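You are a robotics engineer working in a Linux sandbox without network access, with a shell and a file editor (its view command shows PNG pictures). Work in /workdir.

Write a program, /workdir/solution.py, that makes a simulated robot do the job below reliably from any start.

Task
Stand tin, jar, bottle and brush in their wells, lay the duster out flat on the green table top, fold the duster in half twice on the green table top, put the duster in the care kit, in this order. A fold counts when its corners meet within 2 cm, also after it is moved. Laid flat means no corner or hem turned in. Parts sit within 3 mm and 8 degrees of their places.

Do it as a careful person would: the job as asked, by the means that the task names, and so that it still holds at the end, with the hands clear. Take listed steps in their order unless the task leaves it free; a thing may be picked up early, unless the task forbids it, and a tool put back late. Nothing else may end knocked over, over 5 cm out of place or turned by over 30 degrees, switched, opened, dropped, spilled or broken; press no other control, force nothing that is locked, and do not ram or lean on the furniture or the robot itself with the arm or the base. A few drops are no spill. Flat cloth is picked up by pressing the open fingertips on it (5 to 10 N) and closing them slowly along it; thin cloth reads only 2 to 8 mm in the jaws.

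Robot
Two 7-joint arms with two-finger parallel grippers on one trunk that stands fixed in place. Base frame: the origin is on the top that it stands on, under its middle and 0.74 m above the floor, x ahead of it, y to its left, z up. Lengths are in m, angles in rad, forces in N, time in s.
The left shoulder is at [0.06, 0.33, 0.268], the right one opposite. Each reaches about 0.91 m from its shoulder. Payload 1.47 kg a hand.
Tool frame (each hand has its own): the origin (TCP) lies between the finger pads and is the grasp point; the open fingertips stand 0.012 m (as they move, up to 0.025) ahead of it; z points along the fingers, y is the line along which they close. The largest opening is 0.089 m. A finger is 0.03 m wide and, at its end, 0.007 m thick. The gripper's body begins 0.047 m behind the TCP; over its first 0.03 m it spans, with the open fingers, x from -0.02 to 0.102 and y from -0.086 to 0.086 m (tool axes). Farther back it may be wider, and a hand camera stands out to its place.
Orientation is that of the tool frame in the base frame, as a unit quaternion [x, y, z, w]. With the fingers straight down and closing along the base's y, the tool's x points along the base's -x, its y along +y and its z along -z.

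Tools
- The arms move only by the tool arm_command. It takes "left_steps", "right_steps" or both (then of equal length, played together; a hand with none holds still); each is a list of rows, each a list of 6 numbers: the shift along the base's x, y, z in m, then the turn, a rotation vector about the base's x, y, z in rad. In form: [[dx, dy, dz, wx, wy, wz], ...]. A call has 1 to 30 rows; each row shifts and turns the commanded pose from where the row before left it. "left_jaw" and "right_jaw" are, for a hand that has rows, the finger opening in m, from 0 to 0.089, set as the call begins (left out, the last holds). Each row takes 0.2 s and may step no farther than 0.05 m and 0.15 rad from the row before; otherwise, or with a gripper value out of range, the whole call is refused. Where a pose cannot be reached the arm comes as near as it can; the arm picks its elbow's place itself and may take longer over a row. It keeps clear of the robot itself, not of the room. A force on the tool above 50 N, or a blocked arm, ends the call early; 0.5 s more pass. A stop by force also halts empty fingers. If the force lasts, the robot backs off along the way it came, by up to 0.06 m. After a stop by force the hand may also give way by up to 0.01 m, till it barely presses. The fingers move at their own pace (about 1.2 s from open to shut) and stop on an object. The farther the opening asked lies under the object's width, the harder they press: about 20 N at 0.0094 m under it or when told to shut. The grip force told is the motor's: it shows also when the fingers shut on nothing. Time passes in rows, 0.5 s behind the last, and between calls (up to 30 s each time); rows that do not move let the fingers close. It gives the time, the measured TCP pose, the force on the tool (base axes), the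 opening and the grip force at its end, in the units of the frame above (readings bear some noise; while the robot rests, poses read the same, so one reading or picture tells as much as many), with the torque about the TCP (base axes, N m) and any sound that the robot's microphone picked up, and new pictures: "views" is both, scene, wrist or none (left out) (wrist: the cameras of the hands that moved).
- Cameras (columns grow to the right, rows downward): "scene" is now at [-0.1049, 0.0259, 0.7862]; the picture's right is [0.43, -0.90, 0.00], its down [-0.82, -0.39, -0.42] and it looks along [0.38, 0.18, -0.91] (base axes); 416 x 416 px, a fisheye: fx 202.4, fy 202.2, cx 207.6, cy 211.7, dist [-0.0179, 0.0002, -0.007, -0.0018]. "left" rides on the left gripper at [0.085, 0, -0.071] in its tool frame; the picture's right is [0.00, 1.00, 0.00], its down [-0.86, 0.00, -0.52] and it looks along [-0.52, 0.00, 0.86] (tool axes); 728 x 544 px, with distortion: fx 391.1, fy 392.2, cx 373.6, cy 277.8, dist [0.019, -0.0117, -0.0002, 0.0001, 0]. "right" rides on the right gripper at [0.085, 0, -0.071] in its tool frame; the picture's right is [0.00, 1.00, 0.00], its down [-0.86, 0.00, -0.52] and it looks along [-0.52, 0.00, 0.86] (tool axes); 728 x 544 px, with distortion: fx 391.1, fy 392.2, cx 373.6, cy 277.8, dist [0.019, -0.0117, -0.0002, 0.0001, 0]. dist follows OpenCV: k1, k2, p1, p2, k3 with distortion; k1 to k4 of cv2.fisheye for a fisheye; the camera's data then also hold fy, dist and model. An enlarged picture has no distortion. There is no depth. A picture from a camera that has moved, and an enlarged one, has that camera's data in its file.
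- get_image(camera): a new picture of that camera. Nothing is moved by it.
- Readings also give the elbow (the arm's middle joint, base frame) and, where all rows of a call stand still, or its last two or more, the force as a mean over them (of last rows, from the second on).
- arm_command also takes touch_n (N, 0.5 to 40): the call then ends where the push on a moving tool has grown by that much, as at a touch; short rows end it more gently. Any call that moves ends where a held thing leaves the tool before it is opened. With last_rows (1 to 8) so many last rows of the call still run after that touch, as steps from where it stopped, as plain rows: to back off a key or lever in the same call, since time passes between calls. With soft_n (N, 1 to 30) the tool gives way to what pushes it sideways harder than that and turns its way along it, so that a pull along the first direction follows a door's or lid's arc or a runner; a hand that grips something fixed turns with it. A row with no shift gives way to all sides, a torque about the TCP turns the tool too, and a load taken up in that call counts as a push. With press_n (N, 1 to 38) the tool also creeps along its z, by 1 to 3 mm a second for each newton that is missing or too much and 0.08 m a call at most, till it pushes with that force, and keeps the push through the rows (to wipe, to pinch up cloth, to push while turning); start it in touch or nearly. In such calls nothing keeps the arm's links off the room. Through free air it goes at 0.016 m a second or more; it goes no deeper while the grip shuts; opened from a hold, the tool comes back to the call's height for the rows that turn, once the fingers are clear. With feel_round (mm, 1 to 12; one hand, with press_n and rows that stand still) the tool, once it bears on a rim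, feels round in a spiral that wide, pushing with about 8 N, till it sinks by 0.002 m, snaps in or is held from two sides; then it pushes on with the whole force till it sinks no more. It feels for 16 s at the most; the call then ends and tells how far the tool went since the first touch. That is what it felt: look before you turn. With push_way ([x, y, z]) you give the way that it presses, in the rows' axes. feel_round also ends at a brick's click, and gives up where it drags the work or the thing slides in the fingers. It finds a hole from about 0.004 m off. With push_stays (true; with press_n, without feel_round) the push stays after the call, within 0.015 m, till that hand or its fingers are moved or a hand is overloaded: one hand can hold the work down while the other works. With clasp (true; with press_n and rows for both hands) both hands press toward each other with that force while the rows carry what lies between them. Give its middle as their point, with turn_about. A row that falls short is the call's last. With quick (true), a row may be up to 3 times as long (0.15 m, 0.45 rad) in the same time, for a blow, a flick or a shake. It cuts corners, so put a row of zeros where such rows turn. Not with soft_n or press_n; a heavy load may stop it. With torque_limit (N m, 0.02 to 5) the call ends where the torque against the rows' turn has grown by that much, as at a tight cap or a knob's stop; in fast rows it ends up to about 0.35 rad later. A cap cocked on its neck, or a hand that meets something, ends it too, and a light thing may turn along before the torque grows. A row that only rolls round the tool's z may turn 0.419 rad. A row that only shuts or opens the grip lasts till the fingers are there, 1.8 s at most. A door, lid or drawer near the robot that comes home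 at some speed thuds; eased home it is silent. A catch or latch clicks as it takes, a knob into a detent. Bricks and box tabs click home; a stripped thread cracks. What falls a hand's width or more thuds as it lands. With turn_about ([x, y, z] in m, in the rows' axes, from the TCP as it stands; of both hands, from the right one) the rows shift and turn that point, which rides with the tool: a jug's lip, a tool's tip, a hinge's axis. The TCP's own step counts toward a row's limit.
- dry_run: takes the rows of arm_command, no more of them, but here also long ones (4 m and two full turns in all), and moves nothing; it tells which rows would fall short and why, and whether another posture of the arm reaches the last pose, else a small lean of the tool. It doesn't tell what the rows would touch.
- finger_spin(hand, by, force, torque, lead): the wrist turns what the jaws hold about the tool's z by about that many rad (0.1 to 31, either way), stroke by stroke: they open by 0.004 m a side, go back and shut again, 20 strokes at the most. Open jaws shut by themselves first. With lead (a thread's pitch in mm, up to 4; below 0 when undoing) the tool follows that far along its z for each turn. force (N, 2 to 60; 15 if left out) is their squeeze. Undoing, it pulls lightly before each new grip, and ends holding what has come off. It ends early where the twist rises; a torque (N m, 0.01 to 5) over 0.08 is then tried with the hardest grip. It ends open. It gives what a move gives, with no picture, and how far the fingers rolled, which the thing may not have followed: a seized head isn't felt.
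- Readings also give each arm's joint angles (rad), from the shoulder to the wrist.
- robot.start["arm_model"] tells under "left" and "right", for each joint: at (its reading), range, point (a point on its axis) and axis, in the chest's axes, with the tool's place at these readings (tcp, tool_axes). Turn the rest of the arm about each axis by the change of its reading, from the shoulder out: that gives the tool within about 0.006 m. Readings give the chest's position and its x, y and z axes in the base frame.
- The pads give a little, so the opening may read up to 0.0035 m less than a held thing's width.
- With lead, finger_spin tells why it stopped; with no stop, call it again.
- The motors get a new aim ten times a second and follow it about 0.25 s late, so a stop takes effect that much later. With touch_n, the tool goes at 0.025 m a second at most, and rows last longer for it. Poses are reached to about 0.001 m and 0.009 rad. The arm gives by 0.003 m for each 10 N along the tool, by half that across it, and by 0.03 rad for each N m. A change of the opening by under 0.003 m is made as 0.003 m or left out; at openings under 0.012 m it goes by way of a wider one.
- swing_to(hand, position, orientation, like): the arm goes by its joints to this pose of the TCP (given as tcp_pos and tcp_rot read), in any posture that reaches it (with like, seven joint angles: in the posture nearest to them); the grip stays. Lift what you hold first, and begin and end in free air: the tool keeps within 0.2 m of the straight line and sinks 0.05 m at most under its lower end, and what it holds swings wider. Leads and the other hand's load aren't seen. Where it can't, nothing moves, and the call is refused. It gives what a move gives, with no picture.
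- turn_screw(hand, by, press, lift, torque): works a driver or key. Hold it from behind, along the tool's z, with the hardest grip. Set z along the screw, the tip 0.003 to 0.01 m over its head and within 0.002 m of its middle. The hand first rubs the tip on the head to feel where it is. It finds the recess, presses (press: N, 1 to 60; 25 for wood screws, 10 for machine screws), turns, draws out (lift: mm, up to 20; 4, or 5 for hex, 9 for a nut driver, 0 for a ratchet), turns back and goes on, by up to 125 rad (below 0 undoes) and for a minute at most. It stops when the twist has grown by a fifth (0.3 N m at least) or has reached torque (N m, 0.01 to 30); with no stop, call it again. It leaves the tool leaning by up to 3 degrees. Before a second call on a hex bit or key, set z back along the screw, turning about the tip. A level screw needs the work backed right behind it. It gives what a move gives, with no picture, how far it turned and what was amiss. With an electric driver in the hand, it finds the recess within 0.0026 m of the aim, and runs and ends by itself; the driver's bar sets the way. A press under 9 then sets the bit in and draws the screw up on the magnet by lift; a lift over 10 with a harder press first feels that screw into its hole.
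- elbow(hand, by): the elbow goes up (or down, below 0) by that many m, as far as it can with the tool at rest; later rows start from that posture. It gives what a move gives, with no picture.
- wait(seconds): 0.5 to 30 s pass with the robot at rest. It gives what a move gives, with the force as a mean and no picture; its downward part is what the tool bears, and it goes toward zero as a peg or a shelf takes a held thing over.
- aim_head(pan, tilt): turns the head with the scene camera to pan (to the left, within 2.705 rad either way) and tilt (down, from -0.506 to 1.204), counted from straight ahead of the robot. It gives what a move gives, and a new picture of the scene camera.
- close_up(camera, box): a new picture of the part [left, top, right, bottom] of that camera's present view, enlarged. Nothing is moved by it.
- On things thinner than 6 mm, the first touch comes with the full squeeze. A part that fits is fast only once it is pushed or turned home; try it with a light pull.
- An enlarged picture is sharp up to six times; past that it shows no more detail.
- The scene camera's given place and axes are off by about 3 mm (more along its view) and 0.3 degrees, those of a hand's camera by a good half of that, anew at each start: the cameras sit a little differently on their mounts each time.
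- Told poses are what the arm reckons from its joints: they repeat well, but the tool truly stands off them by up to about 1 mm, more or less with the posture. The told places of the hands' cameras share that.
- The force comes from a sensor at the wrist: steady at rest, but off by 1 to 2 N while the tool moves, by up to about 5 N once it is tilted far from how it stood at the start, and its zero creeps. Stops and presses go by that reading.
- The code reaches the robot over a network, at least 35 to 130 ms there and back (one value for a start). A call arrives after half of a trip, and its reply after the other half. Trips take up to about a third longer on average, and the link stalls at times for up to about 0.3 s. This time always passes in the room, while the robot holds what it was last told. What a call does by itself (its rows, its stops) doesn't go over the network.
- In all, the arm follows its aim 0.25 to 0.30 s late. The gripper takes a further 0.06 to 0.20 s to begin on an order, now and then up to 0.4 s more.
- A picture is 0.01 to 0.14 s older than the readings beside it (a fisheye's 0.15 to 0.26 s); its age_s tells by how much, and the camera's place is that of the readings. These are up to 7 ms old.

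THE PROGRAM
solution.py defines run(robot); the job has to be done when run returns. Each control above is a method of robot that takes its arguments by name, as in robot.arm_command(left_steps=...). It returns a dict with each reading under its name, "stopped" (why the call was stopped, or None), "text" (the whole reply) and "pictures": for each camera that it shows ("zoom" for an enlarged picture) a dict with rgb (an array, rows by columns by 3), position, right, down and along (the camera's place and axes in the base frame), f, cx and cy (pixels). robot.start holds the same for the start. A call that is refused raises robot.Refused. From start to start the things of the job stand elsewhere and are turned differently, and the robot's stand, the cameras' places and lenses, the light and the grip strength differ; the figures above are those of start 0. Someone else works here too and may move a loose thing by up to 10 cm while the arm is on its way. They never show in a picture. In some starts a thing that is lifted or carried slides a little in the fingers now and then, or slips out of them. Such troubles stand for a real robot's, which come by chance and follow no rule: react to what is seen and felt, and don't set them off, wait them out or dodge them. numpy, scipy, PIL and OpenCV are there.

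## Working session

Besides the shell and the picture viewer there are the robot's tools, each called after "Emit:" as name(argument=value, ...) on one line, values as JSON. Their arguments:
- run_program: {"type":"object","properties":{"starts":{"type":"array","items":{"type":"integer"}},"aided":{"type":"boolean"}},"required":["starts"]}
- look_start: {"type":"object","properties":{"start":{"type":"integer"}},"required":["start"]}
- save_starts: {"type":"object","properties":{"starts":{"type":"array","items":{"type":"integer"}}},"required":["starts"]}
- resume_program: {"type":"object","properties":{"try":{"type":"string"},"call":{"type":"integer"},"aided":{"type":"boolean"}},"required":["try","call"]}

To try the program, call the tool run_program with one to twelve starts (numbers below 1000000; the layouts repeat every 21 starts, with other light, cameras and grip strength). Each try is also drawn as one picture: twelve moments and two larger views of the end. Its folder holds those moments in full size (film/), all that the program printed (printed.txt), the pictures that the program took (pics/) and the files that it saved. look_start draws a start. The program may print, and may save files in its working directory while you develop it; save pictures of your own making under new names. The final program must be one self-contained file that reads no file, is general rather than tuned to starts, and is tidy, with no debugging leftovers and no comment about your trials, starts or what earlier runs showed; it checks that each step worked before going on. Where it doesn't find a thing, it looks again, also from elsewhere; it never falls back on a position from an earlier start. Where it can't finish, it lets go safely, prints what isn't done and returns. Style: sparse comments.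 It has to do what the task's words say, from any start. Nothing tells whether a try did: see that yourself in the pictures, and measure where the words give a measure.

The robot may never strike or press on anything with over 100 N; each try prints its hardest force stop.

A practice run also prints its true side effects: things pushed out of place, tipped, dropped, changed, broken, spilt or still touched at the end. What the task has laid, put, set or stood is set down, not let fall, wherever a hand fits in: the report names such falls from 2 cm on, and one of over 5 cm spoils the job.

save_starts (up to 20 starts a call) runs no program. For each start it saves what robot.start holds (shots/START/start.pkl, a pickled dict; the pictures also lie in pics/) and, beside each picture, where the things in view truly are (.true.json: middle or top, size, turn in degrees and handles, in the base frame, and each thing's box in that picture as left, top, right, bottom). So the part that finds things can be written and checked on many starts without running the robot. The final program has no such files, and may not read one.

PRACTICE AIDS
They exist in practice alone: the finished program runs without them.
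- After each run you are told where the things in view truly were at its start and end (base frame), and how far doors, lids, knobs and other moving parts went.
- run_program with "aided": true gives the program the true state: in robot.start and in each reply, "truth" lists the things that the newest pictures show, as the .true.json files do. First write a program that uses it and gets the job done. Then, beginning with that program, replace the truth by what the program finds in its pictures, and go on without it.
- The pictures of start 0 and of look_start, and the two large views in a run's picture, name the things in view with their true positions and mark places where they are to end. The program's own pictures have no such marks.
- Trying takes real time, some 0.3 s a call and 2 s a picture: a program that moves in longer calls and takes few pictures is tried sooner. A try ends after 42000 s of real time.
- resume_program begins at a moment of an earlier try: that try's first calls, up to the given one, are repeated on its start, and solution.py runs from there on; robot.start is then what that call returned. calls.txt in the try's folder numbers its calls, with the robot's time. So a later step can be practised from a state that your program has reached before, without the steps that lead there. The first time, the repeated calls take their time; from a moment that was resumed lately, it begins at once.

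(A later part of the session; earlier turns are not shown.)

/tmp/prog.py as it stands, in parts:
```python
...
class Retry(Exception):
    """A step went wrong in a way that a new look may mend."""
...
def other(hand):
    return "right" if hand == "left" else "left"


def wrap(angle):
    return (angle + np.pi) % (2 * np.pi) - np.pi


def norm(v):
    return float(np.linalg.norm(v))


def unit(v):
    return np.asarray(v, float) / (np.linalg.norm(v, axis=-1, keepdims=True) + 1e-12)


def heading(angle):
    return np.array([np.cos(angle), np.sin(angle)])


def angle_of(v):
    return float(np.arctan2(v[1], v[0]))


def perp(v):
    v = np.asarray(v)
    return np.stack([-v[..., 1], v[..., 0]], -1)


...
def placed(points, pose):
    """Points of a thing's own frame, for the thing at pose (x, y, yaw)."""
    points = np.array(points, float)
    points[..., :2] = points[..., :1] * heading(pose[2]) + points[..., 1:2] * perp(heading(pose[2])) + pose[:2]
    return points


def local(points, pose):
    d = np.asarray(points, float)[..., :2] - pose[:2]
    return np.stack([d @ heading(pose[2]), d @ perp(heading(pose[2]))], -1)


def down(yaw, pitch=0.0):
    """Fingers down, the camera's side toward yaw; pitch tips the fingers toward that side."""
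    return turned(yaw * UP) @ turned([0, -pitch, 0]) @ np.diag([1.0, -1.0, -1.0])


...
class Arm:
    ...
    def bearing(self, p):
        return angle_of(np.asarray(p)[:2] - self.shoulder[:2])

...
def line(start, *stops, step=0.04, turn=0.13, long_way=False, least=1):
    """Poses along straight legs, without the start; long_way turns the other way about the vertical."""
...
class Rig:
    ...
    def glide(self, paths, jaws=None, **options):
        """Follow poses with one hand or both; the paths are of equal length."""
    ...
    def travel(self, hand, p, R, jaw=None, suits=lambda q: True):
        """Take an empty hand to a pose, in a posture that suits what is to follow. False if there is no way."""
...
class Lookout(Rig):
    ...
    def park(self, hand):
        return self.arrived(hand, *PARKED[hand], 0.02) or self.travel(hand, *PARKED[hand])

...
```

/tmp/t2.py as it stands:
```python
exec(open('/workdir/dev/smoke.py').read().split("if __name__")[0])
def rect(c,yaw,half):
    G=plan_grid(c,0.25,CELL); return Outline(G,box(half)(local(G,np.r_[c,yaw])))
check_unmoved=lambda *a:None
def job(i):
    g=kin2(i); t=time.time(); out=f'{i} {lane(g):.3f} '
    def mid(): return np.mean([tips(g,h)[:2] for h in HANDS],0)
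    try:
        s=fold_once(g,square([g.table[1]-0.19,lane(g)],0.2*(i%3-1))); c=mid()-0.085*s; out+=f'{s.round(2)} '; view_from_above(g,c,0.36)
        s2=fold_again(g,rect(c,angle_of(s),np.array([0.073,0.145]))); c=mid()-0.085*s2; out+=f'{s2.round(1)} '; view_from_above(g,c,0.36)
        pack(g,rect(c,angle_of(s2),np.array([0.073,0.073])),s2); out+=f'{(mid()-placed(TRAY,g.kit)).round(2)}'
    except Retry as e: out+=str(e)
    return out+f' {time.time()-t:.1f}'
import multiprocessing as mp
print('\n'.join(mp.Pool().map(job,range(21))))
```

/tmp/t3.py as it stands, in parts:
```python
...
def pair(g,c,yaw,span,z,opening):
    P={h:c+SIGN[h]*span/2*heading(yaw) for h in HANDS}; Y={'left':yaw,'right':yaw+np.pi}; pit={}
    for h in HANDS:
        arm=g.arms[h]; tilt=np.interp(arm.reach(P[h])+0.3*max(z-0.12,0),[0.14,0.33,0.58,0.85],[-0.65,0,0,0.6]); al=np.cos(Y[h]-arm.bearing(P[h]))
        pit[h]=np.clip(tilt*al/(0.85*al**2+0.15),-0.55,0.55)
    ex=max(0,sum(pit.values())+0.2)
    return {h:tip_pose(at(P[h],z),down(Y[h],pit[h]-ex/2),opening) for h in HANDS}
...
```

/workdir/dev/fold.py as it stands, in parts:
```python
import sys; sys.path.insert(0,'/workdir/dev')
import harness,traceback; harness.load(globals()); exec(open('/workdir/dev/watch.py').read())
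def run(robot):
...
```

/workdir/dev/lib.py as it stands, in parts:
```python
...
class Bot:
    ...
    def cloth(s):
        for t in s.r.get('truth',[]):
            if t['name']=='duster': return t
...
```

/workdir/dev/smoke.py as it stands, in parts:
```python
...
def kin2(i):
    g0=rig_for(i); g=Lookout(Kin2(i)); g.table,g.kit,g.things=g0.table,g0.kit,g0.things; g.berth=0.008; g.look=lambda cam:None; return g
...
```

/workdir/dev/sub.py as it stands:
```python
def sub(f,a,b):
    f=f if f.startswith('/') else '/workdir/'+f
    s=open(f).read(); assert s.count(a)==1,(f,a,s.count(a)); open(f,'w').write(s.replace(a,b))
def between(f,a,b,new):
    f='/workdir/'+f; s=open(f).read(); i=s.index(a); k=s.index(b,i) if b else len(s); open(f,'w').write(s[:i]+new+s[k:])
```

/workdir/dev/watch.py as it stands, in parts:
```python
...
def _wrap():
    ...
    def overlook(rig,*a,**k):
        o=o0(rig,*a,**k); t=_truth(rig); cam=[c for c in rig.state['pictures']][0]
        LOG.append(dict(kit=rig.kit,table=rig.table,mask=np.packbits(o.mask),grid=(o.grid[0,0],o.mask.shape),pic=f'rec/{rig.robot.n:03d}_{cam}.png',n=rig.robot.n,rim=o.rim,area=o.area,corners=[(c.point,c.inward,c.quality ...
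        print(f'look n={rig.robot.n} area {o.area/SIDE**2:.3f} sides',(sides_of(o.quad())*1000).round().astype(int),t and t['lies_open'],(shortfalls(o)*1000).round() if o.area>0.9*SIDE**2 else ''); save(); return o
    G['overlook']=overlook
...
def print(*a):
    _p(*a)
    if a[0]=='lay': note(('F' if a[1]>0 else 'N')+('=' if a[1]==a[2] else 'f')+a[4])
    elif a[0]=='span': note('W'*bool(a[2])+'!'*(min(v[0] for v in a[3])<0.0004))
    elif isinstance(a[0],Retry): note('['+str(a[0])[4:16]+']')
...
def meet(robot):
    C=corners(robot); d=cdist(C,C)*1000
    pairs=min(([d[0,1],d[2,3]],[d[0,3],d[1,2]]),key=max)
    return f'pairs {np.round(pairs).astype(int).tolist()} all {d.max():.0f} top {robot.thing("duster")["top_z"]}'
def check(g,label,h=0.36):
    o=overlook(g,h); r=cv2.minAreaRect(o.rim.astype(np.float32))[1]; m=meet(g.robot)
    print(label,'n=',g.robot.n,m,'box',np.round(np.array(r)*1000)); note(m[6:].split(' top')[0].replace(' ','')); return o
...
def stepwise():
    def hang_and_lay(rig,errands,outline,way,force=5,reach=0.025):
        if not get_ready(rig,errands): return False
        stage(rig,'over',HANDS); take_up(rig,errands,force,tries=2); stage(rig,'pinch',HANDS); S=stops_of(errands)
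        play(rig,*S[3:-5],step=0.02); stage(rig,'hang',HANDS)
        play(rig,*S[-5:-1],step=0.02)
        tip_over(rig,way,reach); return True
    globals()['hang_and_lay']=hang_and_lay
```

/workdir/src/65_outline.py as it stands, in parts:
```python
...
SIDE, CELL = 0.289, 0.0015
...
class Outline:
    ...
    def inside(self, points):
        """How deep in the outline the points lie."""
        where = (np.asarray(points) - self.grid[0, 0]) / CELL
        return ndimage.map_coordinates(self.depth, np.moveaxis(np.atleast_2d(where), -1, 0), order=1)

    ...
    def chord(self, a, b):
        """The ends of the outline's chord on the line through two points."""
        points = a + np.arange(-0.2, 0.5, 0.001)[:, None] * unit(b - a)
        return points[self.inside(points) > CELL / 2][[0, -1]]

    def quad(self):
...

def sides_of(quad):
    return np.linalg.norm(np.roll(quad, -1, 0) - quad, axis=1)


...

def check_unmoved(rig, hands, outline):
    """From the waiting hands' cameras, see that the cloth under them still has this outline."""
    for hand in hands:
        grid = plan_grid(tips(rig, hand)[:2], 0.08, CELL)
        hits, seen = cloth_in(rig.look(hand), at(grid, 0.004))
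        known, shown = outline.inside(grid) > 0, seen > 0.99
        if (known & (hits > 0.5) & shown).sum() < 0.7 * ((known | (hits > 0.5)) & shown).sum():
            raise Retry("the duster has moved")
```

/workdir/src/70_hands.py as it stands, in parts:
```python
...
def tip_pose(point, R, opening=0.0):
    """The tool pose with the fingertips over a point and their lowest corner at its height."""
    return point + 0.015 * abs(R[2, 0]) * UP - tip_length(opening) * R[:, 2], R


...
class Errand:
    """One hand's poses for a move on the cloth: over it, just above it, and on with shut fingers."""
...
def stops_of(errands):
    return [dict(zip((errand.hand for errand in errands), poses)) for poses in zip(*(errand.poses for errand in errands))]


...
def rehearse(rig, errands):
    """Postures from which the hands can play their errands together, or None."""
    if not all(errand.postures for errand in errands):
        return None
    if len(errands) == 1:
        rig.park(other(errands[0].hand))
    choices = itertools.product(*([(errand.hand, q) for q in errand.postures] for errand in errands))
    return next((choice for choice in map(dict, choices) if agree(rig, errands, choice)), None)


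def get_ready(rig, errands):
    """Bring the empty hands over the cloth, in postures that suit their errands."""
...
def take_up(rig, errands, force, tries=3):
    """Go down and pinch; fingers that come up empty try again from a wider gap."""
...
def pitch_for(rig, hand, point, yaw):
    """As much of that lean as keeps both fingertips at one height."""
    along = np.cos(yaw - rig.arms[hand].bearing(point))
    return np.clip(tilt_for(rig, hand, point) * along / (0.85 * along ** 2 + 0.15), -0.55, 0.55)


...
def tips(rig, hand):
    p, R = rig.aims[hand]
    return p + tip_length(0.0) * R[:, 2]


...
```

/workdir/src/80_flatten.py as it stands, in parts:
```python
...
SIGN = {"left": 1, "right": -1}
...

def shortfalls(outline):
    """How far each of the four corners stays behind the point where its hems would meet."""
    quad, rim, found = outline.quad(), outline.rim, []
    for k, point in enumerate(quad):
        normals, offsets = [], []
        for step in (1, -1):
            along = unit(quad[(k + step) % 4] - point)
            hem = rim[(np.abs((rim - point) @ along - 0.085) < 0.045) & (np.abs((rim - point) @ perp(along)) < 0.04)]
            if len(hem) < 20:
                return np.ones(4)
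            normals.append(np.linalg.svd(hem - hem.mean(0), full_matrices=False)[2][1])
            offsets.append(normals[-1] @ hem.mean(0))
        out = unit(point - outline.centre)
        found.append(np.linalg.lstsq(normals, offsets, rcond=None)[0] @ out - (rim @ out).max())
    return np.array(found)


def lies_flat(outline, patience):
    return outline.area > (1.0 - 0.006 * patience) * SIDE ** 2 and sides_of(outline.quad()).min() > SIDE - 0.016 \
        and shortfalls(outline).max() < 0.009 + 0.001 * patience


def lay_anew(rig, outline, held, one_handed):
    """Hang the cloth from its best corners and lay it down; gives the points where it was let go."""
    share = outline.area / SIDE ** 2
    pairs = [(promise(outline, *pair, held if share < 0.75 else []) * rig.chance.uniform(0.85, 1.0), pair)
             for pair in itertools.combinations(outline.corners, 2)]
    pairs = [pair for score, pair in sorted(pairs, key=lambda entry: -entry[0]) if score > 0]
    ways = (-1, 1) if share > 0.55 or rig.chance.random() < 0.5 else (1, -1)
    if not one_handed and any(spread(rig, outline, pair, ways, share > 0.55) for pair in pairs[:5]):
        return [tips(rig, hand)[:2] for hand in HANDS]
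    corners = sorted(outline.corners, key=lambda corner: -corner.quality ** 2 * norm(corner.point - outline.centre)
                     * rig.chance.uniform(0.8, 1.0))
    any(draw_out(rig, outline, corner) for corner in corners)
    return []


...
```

View /workdir/viz/m.png

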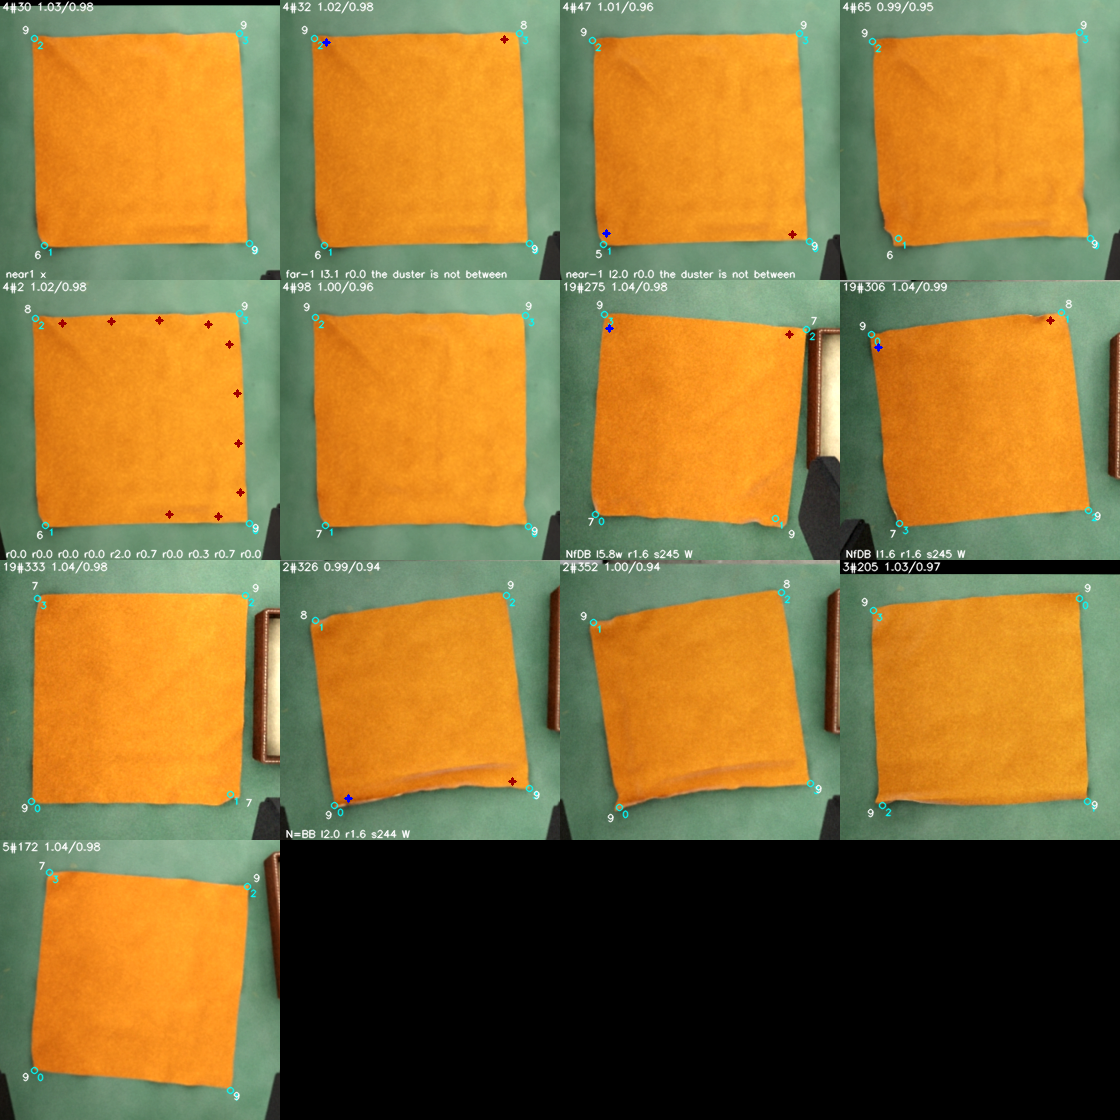

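```bash
cd /workdir && cat > src/85_fold.py <<'E'
# ---------------------------------------------------------------- folding and packing

# Ways of the fingertips that lay hanging cloth down, as (distance before the end, height).
LANDING = ((0.2, 0.16), (0.2, 0.142), (0.12, 0.115), (0.01, 0.011), (0, 0.009))
SHORT_LANDING = ((0.18, 0.145), (0.18, 0.125), (0.1, 0.098), (0.01, 0.013), (0, 0.011))
OVER_RIM = ((0.185, 0.175), (0.185, 0.11), (0.11, 0.085), (0.01, 0.018), (0, 0.016))


class Sling:
    """Two hands that pinch the cloth up at the ends of a line and carry it, hanging from that line."""

    def __init__(self, rig, left, right, top, jaw):
        self.rig, self.top, self.jaw = rig, top, jaw
        self.centre, self.span, self.yaw = (left + right) / 2, norm(left - right) - 0.036, angle_of(left - right)

    def pitches(self, centre, yaw):
        """Leans that suit the reach there and keep the wrists apart."""
        outs = [SIGN[hand] * heading(yaw) for hand in HANDS]
        pitches = np.array([pitch_for(self.rig, hand, at(centre + self.span / 2 * out, 0.0), angle_of(out))
                            for hand, out in zip(HANDS, outs)])
        return pitches - max(0.0, pitches.sum() + 5 * (0.15 - self.span)) / 2

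    def errands(self, pitches, stops):
        """Over the cloth, down to it, and on through these stops (centre, yaw, height) as one rigid pair."""
        def pose(sign, pitch, centre, yaw, z, opening=0.0):
            out = sign * heading(yaw)
            return tip_pose(at(centre + (self.span / 2 - 0.001 * (not opening)) * out, z), down(angle_of(out), pitch), opening)

        stops = [(self.centre, self.yaw, *level) for level in ((0.06, self.jaw), (self.top, self.jaw), (0.04,))] + stops
        return [Errand(self.rig, hand, [pose(SIGN[hand], pitch, *stop) for stop in stops], self.jaw, True)
                for hand, pitch in zip(HANDS, pitches)]

    def plan(self, end, way, landing, clear=0.16):
        """Errands that draw the cloth down along a way to an end, or None if the arms cannot play them."""
        yaw, start = angle_of(perp(way) * np.sign(way[0])), end - landing[0][0] * way
        turn = wrap(yaw - self.yaw)
        stops = [(self.centre + t * (start - self.centre), self.yaw + t * turn, clear)
                 for t in np.linspace(0, 1, 2 + int(abs(turn) / 0.2))]
        stops += [(end - t * way, yaw, z) for t, z in landing + ((-0.025, 0.03),)]
        first, last = self.pitches(self.centre, self.yaw), self.pitches(end, yaw)
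        options = (self.errands(first + t * (last - first), stops) for t in (0.0, 0.5, 1.0)[:1 + 2 * (norm(last - first) > 0.05)])
        return next((errands for errands in options if rehearse(self.rig, errands)), None)


def slings(rig, ends, top, jaw):
    ends = sorted(ends, key=lambda point: -point[1])
    return [Sling(rig, *ends[::order], top, jaw) for order in (1, -1) if order > 0 or abs(unit(ends[0] - ends[1])[1]) < 0.6]


def midlines(outline):
    """The two lines that halve the outline, each by its ends."""
    quad = outline.frame()
    middles = (quad + np.roll(quad, -1, 0)) / 2
    return [outline.chord(middles[k], middles[k + 2]) for k in (0, 1)]


def beside_kit(rig, x, way, half, least):
    """Where to end a landing along a way, for cloth of this half width to come to lie around x, clear of the kit."""
    swept = np.array([t * way + s * perp(way) for t in np.linspace(-0.22, 0.03, 9) for s in np.linspace(-half, half, 9)])
    ends = (np.array([x, y]) + 0.06 * way for y in np.arange(least, 0.6, 0.005))
    return next(end for end in ends if not box(KIT_HALF + 0.015)(local(end + swept, rig.kit)).any())


def tip_over(rig, way, reach):
    """Open the fingers and tip the ridge that they held over, the way they went."""
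    sweep = ((0, 0), (0, 0), (0.25, 0.002), (0.5, 0.005), (0.75, 0.01), (1, 0.02), (1, 0.05), (1, 0.1))
    rig.glide({hand: [(rig.aims[hand][0] + at(t * reach * way, z), rig.aims[hand][1]) for t, z in sweep] for hand in HANDS},
              {hand: 0.03 for hand in HANDS})


def hang_and_lay(rig, errands, outline, way, force, reach):
    """False if the hands cannot get at the cloth."""
    if not errands or not get_ready(rig, errands):
        return False
    check_unmoved(rig, HANDS[:1], outline)
    take_up(rig, errands, force, tries=2)
    if play(rig, *stops_of(errands)[3:-1], step=0.02)["stopped"]:
        raise Retry("the duster slipped from the fingers")
    rig.cloth = np.mean([tips(rig, hand)[:2] for hand in HANDS], 0)[None] - 0.055 * way
    tip_over(rig, way, reach)
    return True


def second_folds(rig, ends):
    for sling, sense in itertools.product(slings(rig, ends, 0.011, 0.075), (1, -1)):
        way = np.array([sense, 0.0])
        yield sling.plan(beside_kit(rig, 0.42, way, SIDE / 4, 0.06), way, SHORT_LANDING, 0.145), way


def fold_once(rig, outline):
    """Lift the flat cloth by the ends of its middle line and lay it down aslant, where both hands reach across it."""
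    lines = sorted(midlines(outline), key=lambda ends: abs(ends[0, 0] - ends[1, 0]))
    for ends, slant, sense, back in itertools.product(lines, (-0.75, -0.55, -0.9, -0.35, 0.9), (-1, 1), (0.175, 0.23)):
        way = sense * heading(slant)
        end = beside_kit(rig, rig.table[1] - back, way, SIDE / 2, 0.1)
        if any(errands for errands, _ in second_folds(rig, [end + 0.015 * way, end - 0.13 * way])) and any(
                hang_and_lay(rig, sling.plan(end, way, LANDING), outline, way, 5, 0.025) for sling in slings(rig, ends, 0.008, 0.04)):
            return way
    raise Retry("the hands cannot get at the duster's middle line")


def fold_again(rig, outline):
    """The same across the strip; gives the way to the new spine."""
    for errands, way in second_folds(rig, min(midlines(outline), key=lambda ends: norm(ends[0] - ends[1]))):
        if hang_and_lay(rig, errands, outline, way, 6, 0.035):
            return way
    raise Retry("the hands cannot get at the middle of the strip")


def pack(rig, outline, spine):
    """Lift the folded cloth by its spine and draw it in over the tray's rim."""
    ends = max(midlines(outline), key=lambda ends: abs(unit(ends[1] - ends[0]) @ spine))
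    back, front = sorted(ends, key=lambda point: point @ spine)
    ahead = unit(front - back)
    ends = outline.chord(front - 0.03 * ahead - 0.05 * perp(ahead), front - 0.03 * ahead) + 0.006 * ahead
    across = perp(heading(rig.kit[2])) * np.sign(perp(heading(rig.kit[2]))[0])
    for sling, way in itertools.product(slings(rig, ends, 0.014, 0.06), (across, -across)):
        if hang_and_lay(rig, sling.plan(placed(TRAY, rig.kit) + 0.055 * way, way, OVER_RIM, 0.2), outline, way, 6, 0.012):
            return
    raise Retry("the hands cannot take the duster to the kit")
E
python - <<'E'
exec(open('/workdir/dev/sub.py').read())
sub('src/65_outline.py','''

def sides_of(quad):''','''
    def frame(self):
        """The points where the hems, drawn on straight, would meet."""
        quad, found = self.quad(), []
        for k, point in enumerate(quad):
            normals, offsets = [], []
            for step in (1, -1):
                along, way = unit(quad[(k + step) % 4] - point), self.rim - point
                hem = self.rim[(np.abs(way @ along - 0.075) < 0.045) & (np.abs(way @ perp(along)) < 0.03)]
                normals.append(np.linalg.svd(hem - hem.mean(0), full_matrices=False)[2][1] if len(hem) > 20 else perp(along))
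                offsets.append(normals[-1] @ (hem.mean(0) if len(hem) > 20 else point))
            found.append(np.linalg.lstsq(normals, offsets, rcond=None)[0])
        return np.array(found)

    def shortfalls(self):
        """How far the rim stays behind each of those points."""
        frame = self.frame()
        outs = unit(frame - self.centre)
        return (frame * outs).sum(1) - (self.rim @ outs.T).max(0)

    def widths(self):
        """From hem to hem, at several places along each pair of hems."""
        a, b, c, d = self.frame()
        return np.array([[norm(np.diff(self.chord(p + t * (q - p), s + t * (r - s)), axis=0)) for t in np.linspace(0.1, 0.9, 8)]
                         for p, q, r, s in ((a, b, c, d), (b, c, d, a))])


def sides_of(quad):''')
sub('src/65_outline.py','''        return points[self.inside(points) > CELL / 2][[0, -1]]
''','''        inside = self.inside(points) > CELL / 2
        return points[inside][[0, -1]] if inside.any() else np.array([a, a])
''')
sub('src/65_outline.py','''def check_unmoved(''','''def measure(rig):
    """The outline as seen from straight above its middle."""
    before, outline = rig.cloth.mean(0) if len(rig.cloth) else np.zeros(2), overlook(rig)
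    return outline if norm(outline.centre - before) < 0.025 else overlook(rig)


def check_unmoved(''')
between('src/80_flatten.py','def shortfalls','def lay_anew','''def lies_flat(outline, patience):
    if outline.area < 0.98 * SIDE ** 2:
        return False
    widths, play = outline.widths(), 0.001 * patience
    return widths.min() > max(np.percentile(widths, 80) - 0.007, SIDE - 0.002) - play and outline.shortfalls().max() < 0.009 + play


''')
sub('src/70_hands.py','''    if len(errands) == 1:
        rig.park(other(errands[0].hand))
''','''    if len(errands) == 1:
        rig.park(other(errands[0].hand))
''')
s=open('/workdir/dev/watch.py').read().replace('shortfalls(o)','o.shortfalls()').replace("force=5,reach=0.025):\n        if not get_ready","force,reach):\n        if not errands or not get_ready").replace("        tip_over(rig,way,reach)","        rig.cloth=np.mean([tips(rig,h)[:2] for h in HANDS],0)[None]-0.055*way; tip_over(rig,way,reach)").replace("o=overlook(g,h);","o=measure(g);")
s=s.replace("""(o.shortfalls()*1000).round() if o.area>0.9*SIDE**2 else '')""","""((o.shortfalls()*1000).round(),(o.widths().min(1)*1000).round(),(o.widths().max(1)*1000).round()) if o.area>0.9*SIDE**2 else '')""")
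open('/workdir/dev/watch.py','w').write(s)
sub('dev/smoke.py','shortfalls(o)','o.shortfalls()')
E
python /tmp/t2.py
cat > /tmp/t5.py <<'E'
exec(open('/workdir/dev/smoke.py').read().split("if __name__")[0])
for i in range(21):
    g=kin2(i); row=[]
    for off in (0.0,0.06):
        spot=np.array([g.kit[0],g.kit[1]+off]); row.append([int(g.travel('left',at(spot,0.21),down(g.arms['left'].bearing(spot)+t))) for t in (0,1.4,-1.4)] if g.park('right') else 0)
    print(i,row,end=' ')
E
python /tmp/t5.py
```

```text
0 0.120 [-0.85  0.52] [1. 0.] [0.07 0.  ] 8.4
1 0.132 [-0.94  0.34] [1. 0.] the hands cannot take the duster to the kit 21.6
2 0.120 [-0.73  0.68] [1. 0.] [ 0.07 -0.  ] 6.1
3 0.120 [-0.85  0.52] [1. 0.] [ 0.07 -0.  ] 8.8
4 0.120 [-0.73  0.68] [1. 0.] [ 0.07 -0.  ] 6.9
5 0.180 [-0.85  0.52] [1. 0.] [0.07 0.01] 9.2
6 0.120 [-0.73  0.68] [1. 0.] [ 0.07 -0.  ] 5.9
7 0.121 [-0.73  0.68] [1. 0.] the hands cannot take the duster to the kit 5.6
8 0.180 [-0.85  0.52] [1. 0.] [0.07 0.  ] 10.6
9 0.120 [-0.73  0.68] [1. 0.] [ 0.07 -0.01] 6.4
10 0.120 [-0.73  0.68] [1. 0.] the hands cannot take the duster to the kit 6.4
11 0.120 [-0.73  0.68] [1. 0.] [ 0.07 -0.  ] 6.5
12 0.157 [-0.85  0.52] [1. 0.] [0.07 0.  ] 8.5
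13 0.120 [-0.73  0.68] [1. 0.] [0.07 0.  ] 6.1
14 0.120 [-0.73  0.68] [1. 0.] [0.07 0.  ] 5.9
15 0.120 [-0.73  0.68] [1. 0.] [0.07 0.  ] 6.0
16 0.140 [-0.73  0.68] [1. 0.] [ 0.07 -0.01] 5.8
17 0.120 [-0.85  0.52] [1. 0.] [0.07 0.  ] 9.3
18 0.134 [-0.85  0.52] [1. 0.] [0.07 0.  ] 7.6
19 0.217 [-0.85  0.52] [1. 0.] the hands cannot take the duster to the kit 8.8
20 0.120 [-0.73  0.68] [1. 0.] [0.07 0.  ] 5.9
0 [[0, 0, 0], [1, 1, 1]] 1 [[1, 1, 1], [1, 1, 1]] 2 [[1, 1, 1], [1, 1, 1]] 3 [[0, 0, 0], [1, 1, 1]] 4 [[1, 1, 1], [1, 1, 1]] 5 [[1, 1, 1], [1, 1, 1]] 6 [[1, 1, 1], [1, 1, 1]] 7 [[1, 1, 1], [1, 1, 1]] 8 [[1, 1, 1], [1, 1, 1]] 9 [[1, 1, 1], [1, 1, 1]] 10 [[0, 0, 0], [1, 1, 1]] 11 [[0, 0, 0], [1, 1, 1]] 12 [[1, 1, 1], [1, 1, 1]] 13 [[0, 0, 0], [1, 1, 1]] 14 [[1, 1, 1], [1, 1, 1]] 15 [[1, 1, 1], [1, 1, 1]] 16 [[1, 1, 1], [1, 1, 1]] 17 [[1, 1, 1], [1, 1, 1]] 18 [[1, 1, 1], [1, 1, 1]] 19 [[1, 1, 1], [1, 1, 1]] 20 [[1, 1, 1], [1, 1, 1]] 
```

```bash
cd /workdir && wc -l src/*.py dev/*.py && cat src/10_head.py src/20_arm.py
```

```text
   108 src/10_head.py
   139 src/20_arm.py
   267 src/30_rig.py
   173 src/40_view.py
   135 src/45_models.py
   146 src/50_lookout.py
   278 src/60_items.py
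   154 src/65_outline.py
   189 src/70_hands.py
   183 src/80_flatten.py
   120 src/85_fold.py
    29 dev/body.py
    80 dev/bundle.py
    26 dev/colours.py
    20 dev/cshow.py
    25 dev/edgecol.py
    57 dev/exp.py
    37 dev/fake.py
    38 dev/feas.py
    18 dev/find1.py
    33 dev/fit1.py
    10 dev/fold.py
    10 dev/full.py
    30 dev/geo.py
    47 dev/harness.py
    24 dev/kin.py
    19 dev/kitmeas.py
    76 dev/lay.py
   103 dev/lib.py
    28 dev/lshow.py
    15 dev/mirror.py
     9 dev/mont.py
    25 dev/oshow.py
    13 dev/pin.py
    23 dev/seat1.py
    28 dev/smoke.py
     5 dev/sub.py
    78 dev/watch.py
    22 dev/x1.py
    10 dev/x2.py
    10 dev/zs.py
  2840 total
"""Pack a leather care kit: four things into their wells, then the duster laid flat, folded twice and put in."""
import copy
import functools
import itertools

import cv2
import numpy as np
from scipy import ndimage
from scipy.optimize import least_squares
from scipy.spatial.distance import cdist
from scipy.spatial.transform import Rotation

HANDS = ("left", "right")
UP = np.array([0.0, 0.0, 1.0])
STILL = [0.0] * 6


class Retry(Exception):
    """A step went wrong in a way that a new look may mend."""


class GiveUp(Exception):
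    """The job cannot be finished."""


def other(hand):
    return "right" if hand == "left" else "left"


def wrap(angle):
    return (angle + np.pi) % (2 * np.pi) - np.pi


def norm(v):
    return float(np.linalg.norm(v))


def unit(v):
    return np.asarray(v, float) / (np.linalg.norm(v, axis=-1, keepdims=True) + 1e-12)


def heading(angle):
    return np.array([np.cos(angle), np.sin(angle)])


def angle_of(v):
    return float(np.arctan2(v[1], v[0]))


def perp(v):
    v = np.asarray(v)
    return np.stack([-v[..., 1], v[..., 0]], -1)


def cross2(a, b):
    return a[..., 0] * b[..., 1] - a[..., 1] * b[..., 0]


def at(xy, z):
    xy = np.asarray(xy, float)[..., :2]
    return np.concatenate([xy, np.broadcast_to(z, xy.shape[:-1])[..., None]], -1)


def turned(rotvec):
    return cv2.Rodrigues(np.asarray(rotvec, float))[0]


def rotvec_of(R):
    return Rotation.from_matrix(R).as_rotvec()


def placed(points, pose):
    """Points of a thing's own frame, for the thing at pose (x, y, yaw)."""
    points = np.array(points, float)
    points[..., :2] = points[..., :1] * heading(pose[2]) + points[..., 1:2] * perp(heading(pose[2])) + pose[:2]
    return points


def local(points, pose):
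    d = np.asarray(points, float)[..., :2] - pose[:2]
    return np.stack([d @ heading(pose[2]), d @ perp(heading(pose[2]))], -1)


def down(yaw, pitch=0.0):
    """Fingers down, the camera's side toward yaw; pitch tips the fingers toward that side."""
    return turned(yaw * UP) @ turned([0, -pitch, 0]) @ np.diag([1.0, -1.0, -1.0])


def upright(xy, yaw=0.0, z=0.0):
    return at(xy, z), turned(yaw * UP)


def lean(R):
    return float(np.arccos(np.clip(abs(R[2, 2]), 0, 1)))


def compose(a, b):
    return a[0] + a[1] @ b[0], a[1] @ b[1]


def inverse(a):
    return -a[1].T @ a[0], a[1].T


def tip_length(opening):
    return np.sqrt(0.055 ** 2 - (opening / 2 - 0.009) ** 2) - 0.03


# ---------------------------------------------------------------- arms and clearance

def beads(*bars):
    """Spheres (x, y, z, radius) along bars given as (start, end, radius, count)."""
    return np.vstack([np.c_[np.linspace(a, b, n), np.full(n, r)] for a, b, r, n in bars])


def hand_spheres(p, R, opening):
    w, tip = opening / 2, tip_length(opening)
    bars = [((0.045, 0, -0.095), (0.075, 0, -0.078), 0.01, 3), ((0.086, 0, -0.066), (0.086, 0, -0.066), 0.021, 1),
            ((0, -0.02, -0.105), (0, 0.02, -0.105), 0.04, 2)]
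    for s in (-1, 1):
        bars += [((-0.011, s * (w + 0.003), tip - 0.004), (0.011, s * (w + 0.003), tip - 0.004), 0.004, 4),
                 ((-0.008, s * (w + 0.006), tip - 0.02), (0.008, s * (w + 0.006), tip - 0.02), 0.008, 2),
                 ((0, s * (w + 0.012), tip - 0.04), (0, s * (w + 0.024), tip - 0.064), 0.015, 3),
                 ((0, s * (w / 2 + 0.044), -0.068), (0, s * 0.045, -0.09), 0.018, 2)]
    s = beads(*bars)
    s[:, :3] = s[:, :3] @ R.T + p
    return s


TRUNK = beads(((0, 0, 0.03), (0, 0, 0.09), 0.05, 3), ((0.04, 0, 0.12), (0.04, 0, 0.12), 0.035, 1),
              ((-0.005, 0, 0.13), (-0.11, 0, 0.76), 0.028, 18))
ARM_BEADS = 27
LENS = np.array([0.085, 0.0, -0.071])


def gap(a, b):
    return float((cdist(a[:, :3], b[:, :3]) - a[:, 3:] - b[:, 3]).min()) if len(a) and len(b) else 1.0


class Arm:
    def __init__(self, model, chest):
        self.q0, self.limits = np.array(model["at"]), np.array(model["range"])
        self.points, self.axes = np.array(model["point"]) + chest, unit(model["axis"])
        self.tcp = np.array(model["tcp"]) + chest
        self.tool = Rotation.from_matrix(np.array(model["tool_axes"]).T).as_matrix()
        self.shoulder = self.points[1]
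        self.side = np.sign(self.shoulder[1])

    def fk(self, q):
        R, t, P, A = np.eye(3), np.zeros(3), np.empty((7, 3)), np.empty((7, 3))
        for i in range(7):
            P[i], A[i] = R @ self.points[i] + t, R @ self.axes[i]
            R = R @ turned(self.axes[i] * (q[i] - self.q0[i]))
            t = P[i] - R @ self.points[i]
        return R @ self.tcp + t, R @ self.tool, P, A

    def bearing(self, p):
        return angle_of(np.asarray(p)[:2] - self.shoulder[:2])

    def reach(self, p):
        return norm(np.asarray(p)[:2] - self.shoulder[:2])

    def converge(self, q, p, R, swivel=None, rounds=6):
        """Least joint motion from q to the pose; with swivel, the elbow leans that far toward the trunk."""
        for _ in range(rounds):
            p0, R0, P, A = self.fk(q)
            J = np.vstack([np.cross(A, p0 - P).T, 0.3 * A.T])
            e = np.r_[p - p0, 0.3 * cv2.Rodrigues(R @ R0.T)[0].ravel()]
            if swivel is not None:
                ahead = unit(P[5] - P[1])
                normal = turned(self.side * swivel * ahead) @ unit(np.cross(UP, ahead))
                J = np.vstack([J, 0.3 * (np.cross(A, P[3] - P) @ normal) * (np.arange(7) < 3)])
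                e = np.r_[e, -0.2 * normal @ (P[3] - P[1])]
            if norm(e) < 3e-4:
                return q
            dq = J.T @ np.linalg.solve(J @ J.T + 1e-5 * np.eye(len(e)), e)
            q = q + dq * min(1.0, 0.4 / np.abs(dq).max())
        return None

    def posture(self, p, R, swivel):
        """Elbow-up joint angles for a pose, or None."""
        wrist = p - 0.247 * R[:, 2]
        far = np.clip(self.reach(wrist) / 0.65, 0, 1)
        q = np.array([-self.side * self.bearing(wrist), 1.6 * far ** 2 - 0.7, 0.0, 2.9 - 1.7 * far, 0.0, 1.0, 0.0])
        q[6] = rotvec_of(self.fk(q)[1].T @ R)[2] * np.sign(self.axes[6] @ self.tool[:, 2])
        q = self.converge(q, p, R, swivel, 30)
        if q is None:
            return None
        q = np.r_[wrap(q[:3]), q[3], wrap(q[4]), q[5], wrap(q[6])]
        flipped = np.r_[wrap(q[0] + np.pi), -q[1], wrap(q[2] + np.pi), q[3:]]
        return min((q, flipped), key=lambda v: abs(v[0]) + abs(v[2]))

    def swivel(self, q):
        P = self.fk(q)[2]
        ahead = unit(P[5] - P[1])
        aside = unit(np.cross(UP, ahead))
        return self.side * np.arctan2((P[1] - P[3]) @ aside, (P[3] - P[1]) @ np.cross(ahead, aside))

    def tucked(self, q):
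        """With the upper arm near upright, the left elbow could swing out to the wall: a posture farther in, or None."""
        if self.side > 0 and abs(q[1]) < 0.4 and self.swivel(q) > 0.15:
            return self.converge(q, *self.fk(q)[:2], self.swivel(q) + 0.2 + 0.7 * (0.4 - abs(q[1])), 20)

    def advance(self, q, p, R):
        tucked = self.tucked(q)
        return self.converge(q if tucked is None else tucked, p, R)

    def slack(self, q):
        return float(min((q - self.limits[:, 0]).min(), (self.limits[:, 1] - q).min(), q[3] - 0.5, 3.13 - q[3]))

    def spheres(self, q, opening):
        """Spheres of the upper arm, of the forearm and of the hand."""
        p, R, P, A = self.fk(q)
        S, E, W = P[1], P[3], P[5]
        up, fore = unit(P[2] - S), A[4] * np.sign(A[4] @ (W - E))
        s, e, bend = -0.095 * self.side * A[1], 0.095 * self.side * A[3], W - 0.26 * fore
        upper = beads((at(S, 0.04), S, 0.048, 6), (S + s, S + s + 0.11 * up, 0.046, 3),
                      (S + 0.13 * up, E, 0.048, 4), (E + e / 2, E + e, 0.046, 2))
        lower = beads((bend + e, bend, 0.045, 3), (W - 0.2 * fore, W, 0.044, 5),
                      (P[6] - 0.09 * R[:, 2], P[6] + 0.02 * R[:, 2], 0.041, 4))
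        return upper, lower, hand_spheres(p, R, opening)


def line(start, *stops, step=0.04, turn=0.13, long_way=False, least=1):
    """Poses along straight legs, without the start; long_way turns the other way about the vertical."""
    poses, (p0, R0) = [], start
    for p, R in stops:
        yaw = wrap(angle_of(R[:, 1]) - angle_of(R0[:, 1]))
        if long_way and abs(yaw) > 0.5:
            yaw -= 2 * np.pi * np.sign(yaw)
        rest = rotvec_of(turned(-yaw * UP) @ R @ R0.T)
        n = int(max(least, np.ceil(norm(p - p0) / step), np.ceil((np.hypot(yaw, norm(rest)) + abs(rest[2])) / turn)))
        poses += [(p0 + (p - p0) * t, turned(yaw * t * UP) @ turned(rest * t) @ R0) for t in np.arange(1, n + 1) / n]
        p0, R0 = p, R
    return poses


def together(start, *stops, **pace):
    """Paths of equal length for the hands of these {hand: pose} stops."""
    paths = {hand: [] for hand in start}
    for a, b in zip((start,) + stops, stops):
        count = max(len(line(a[hand], b[hand], **pace)) for hand in start)
        for hand in start:
            paths[hand] += line(a[hand], b[hand], least=count, **pace)
    return paths
```

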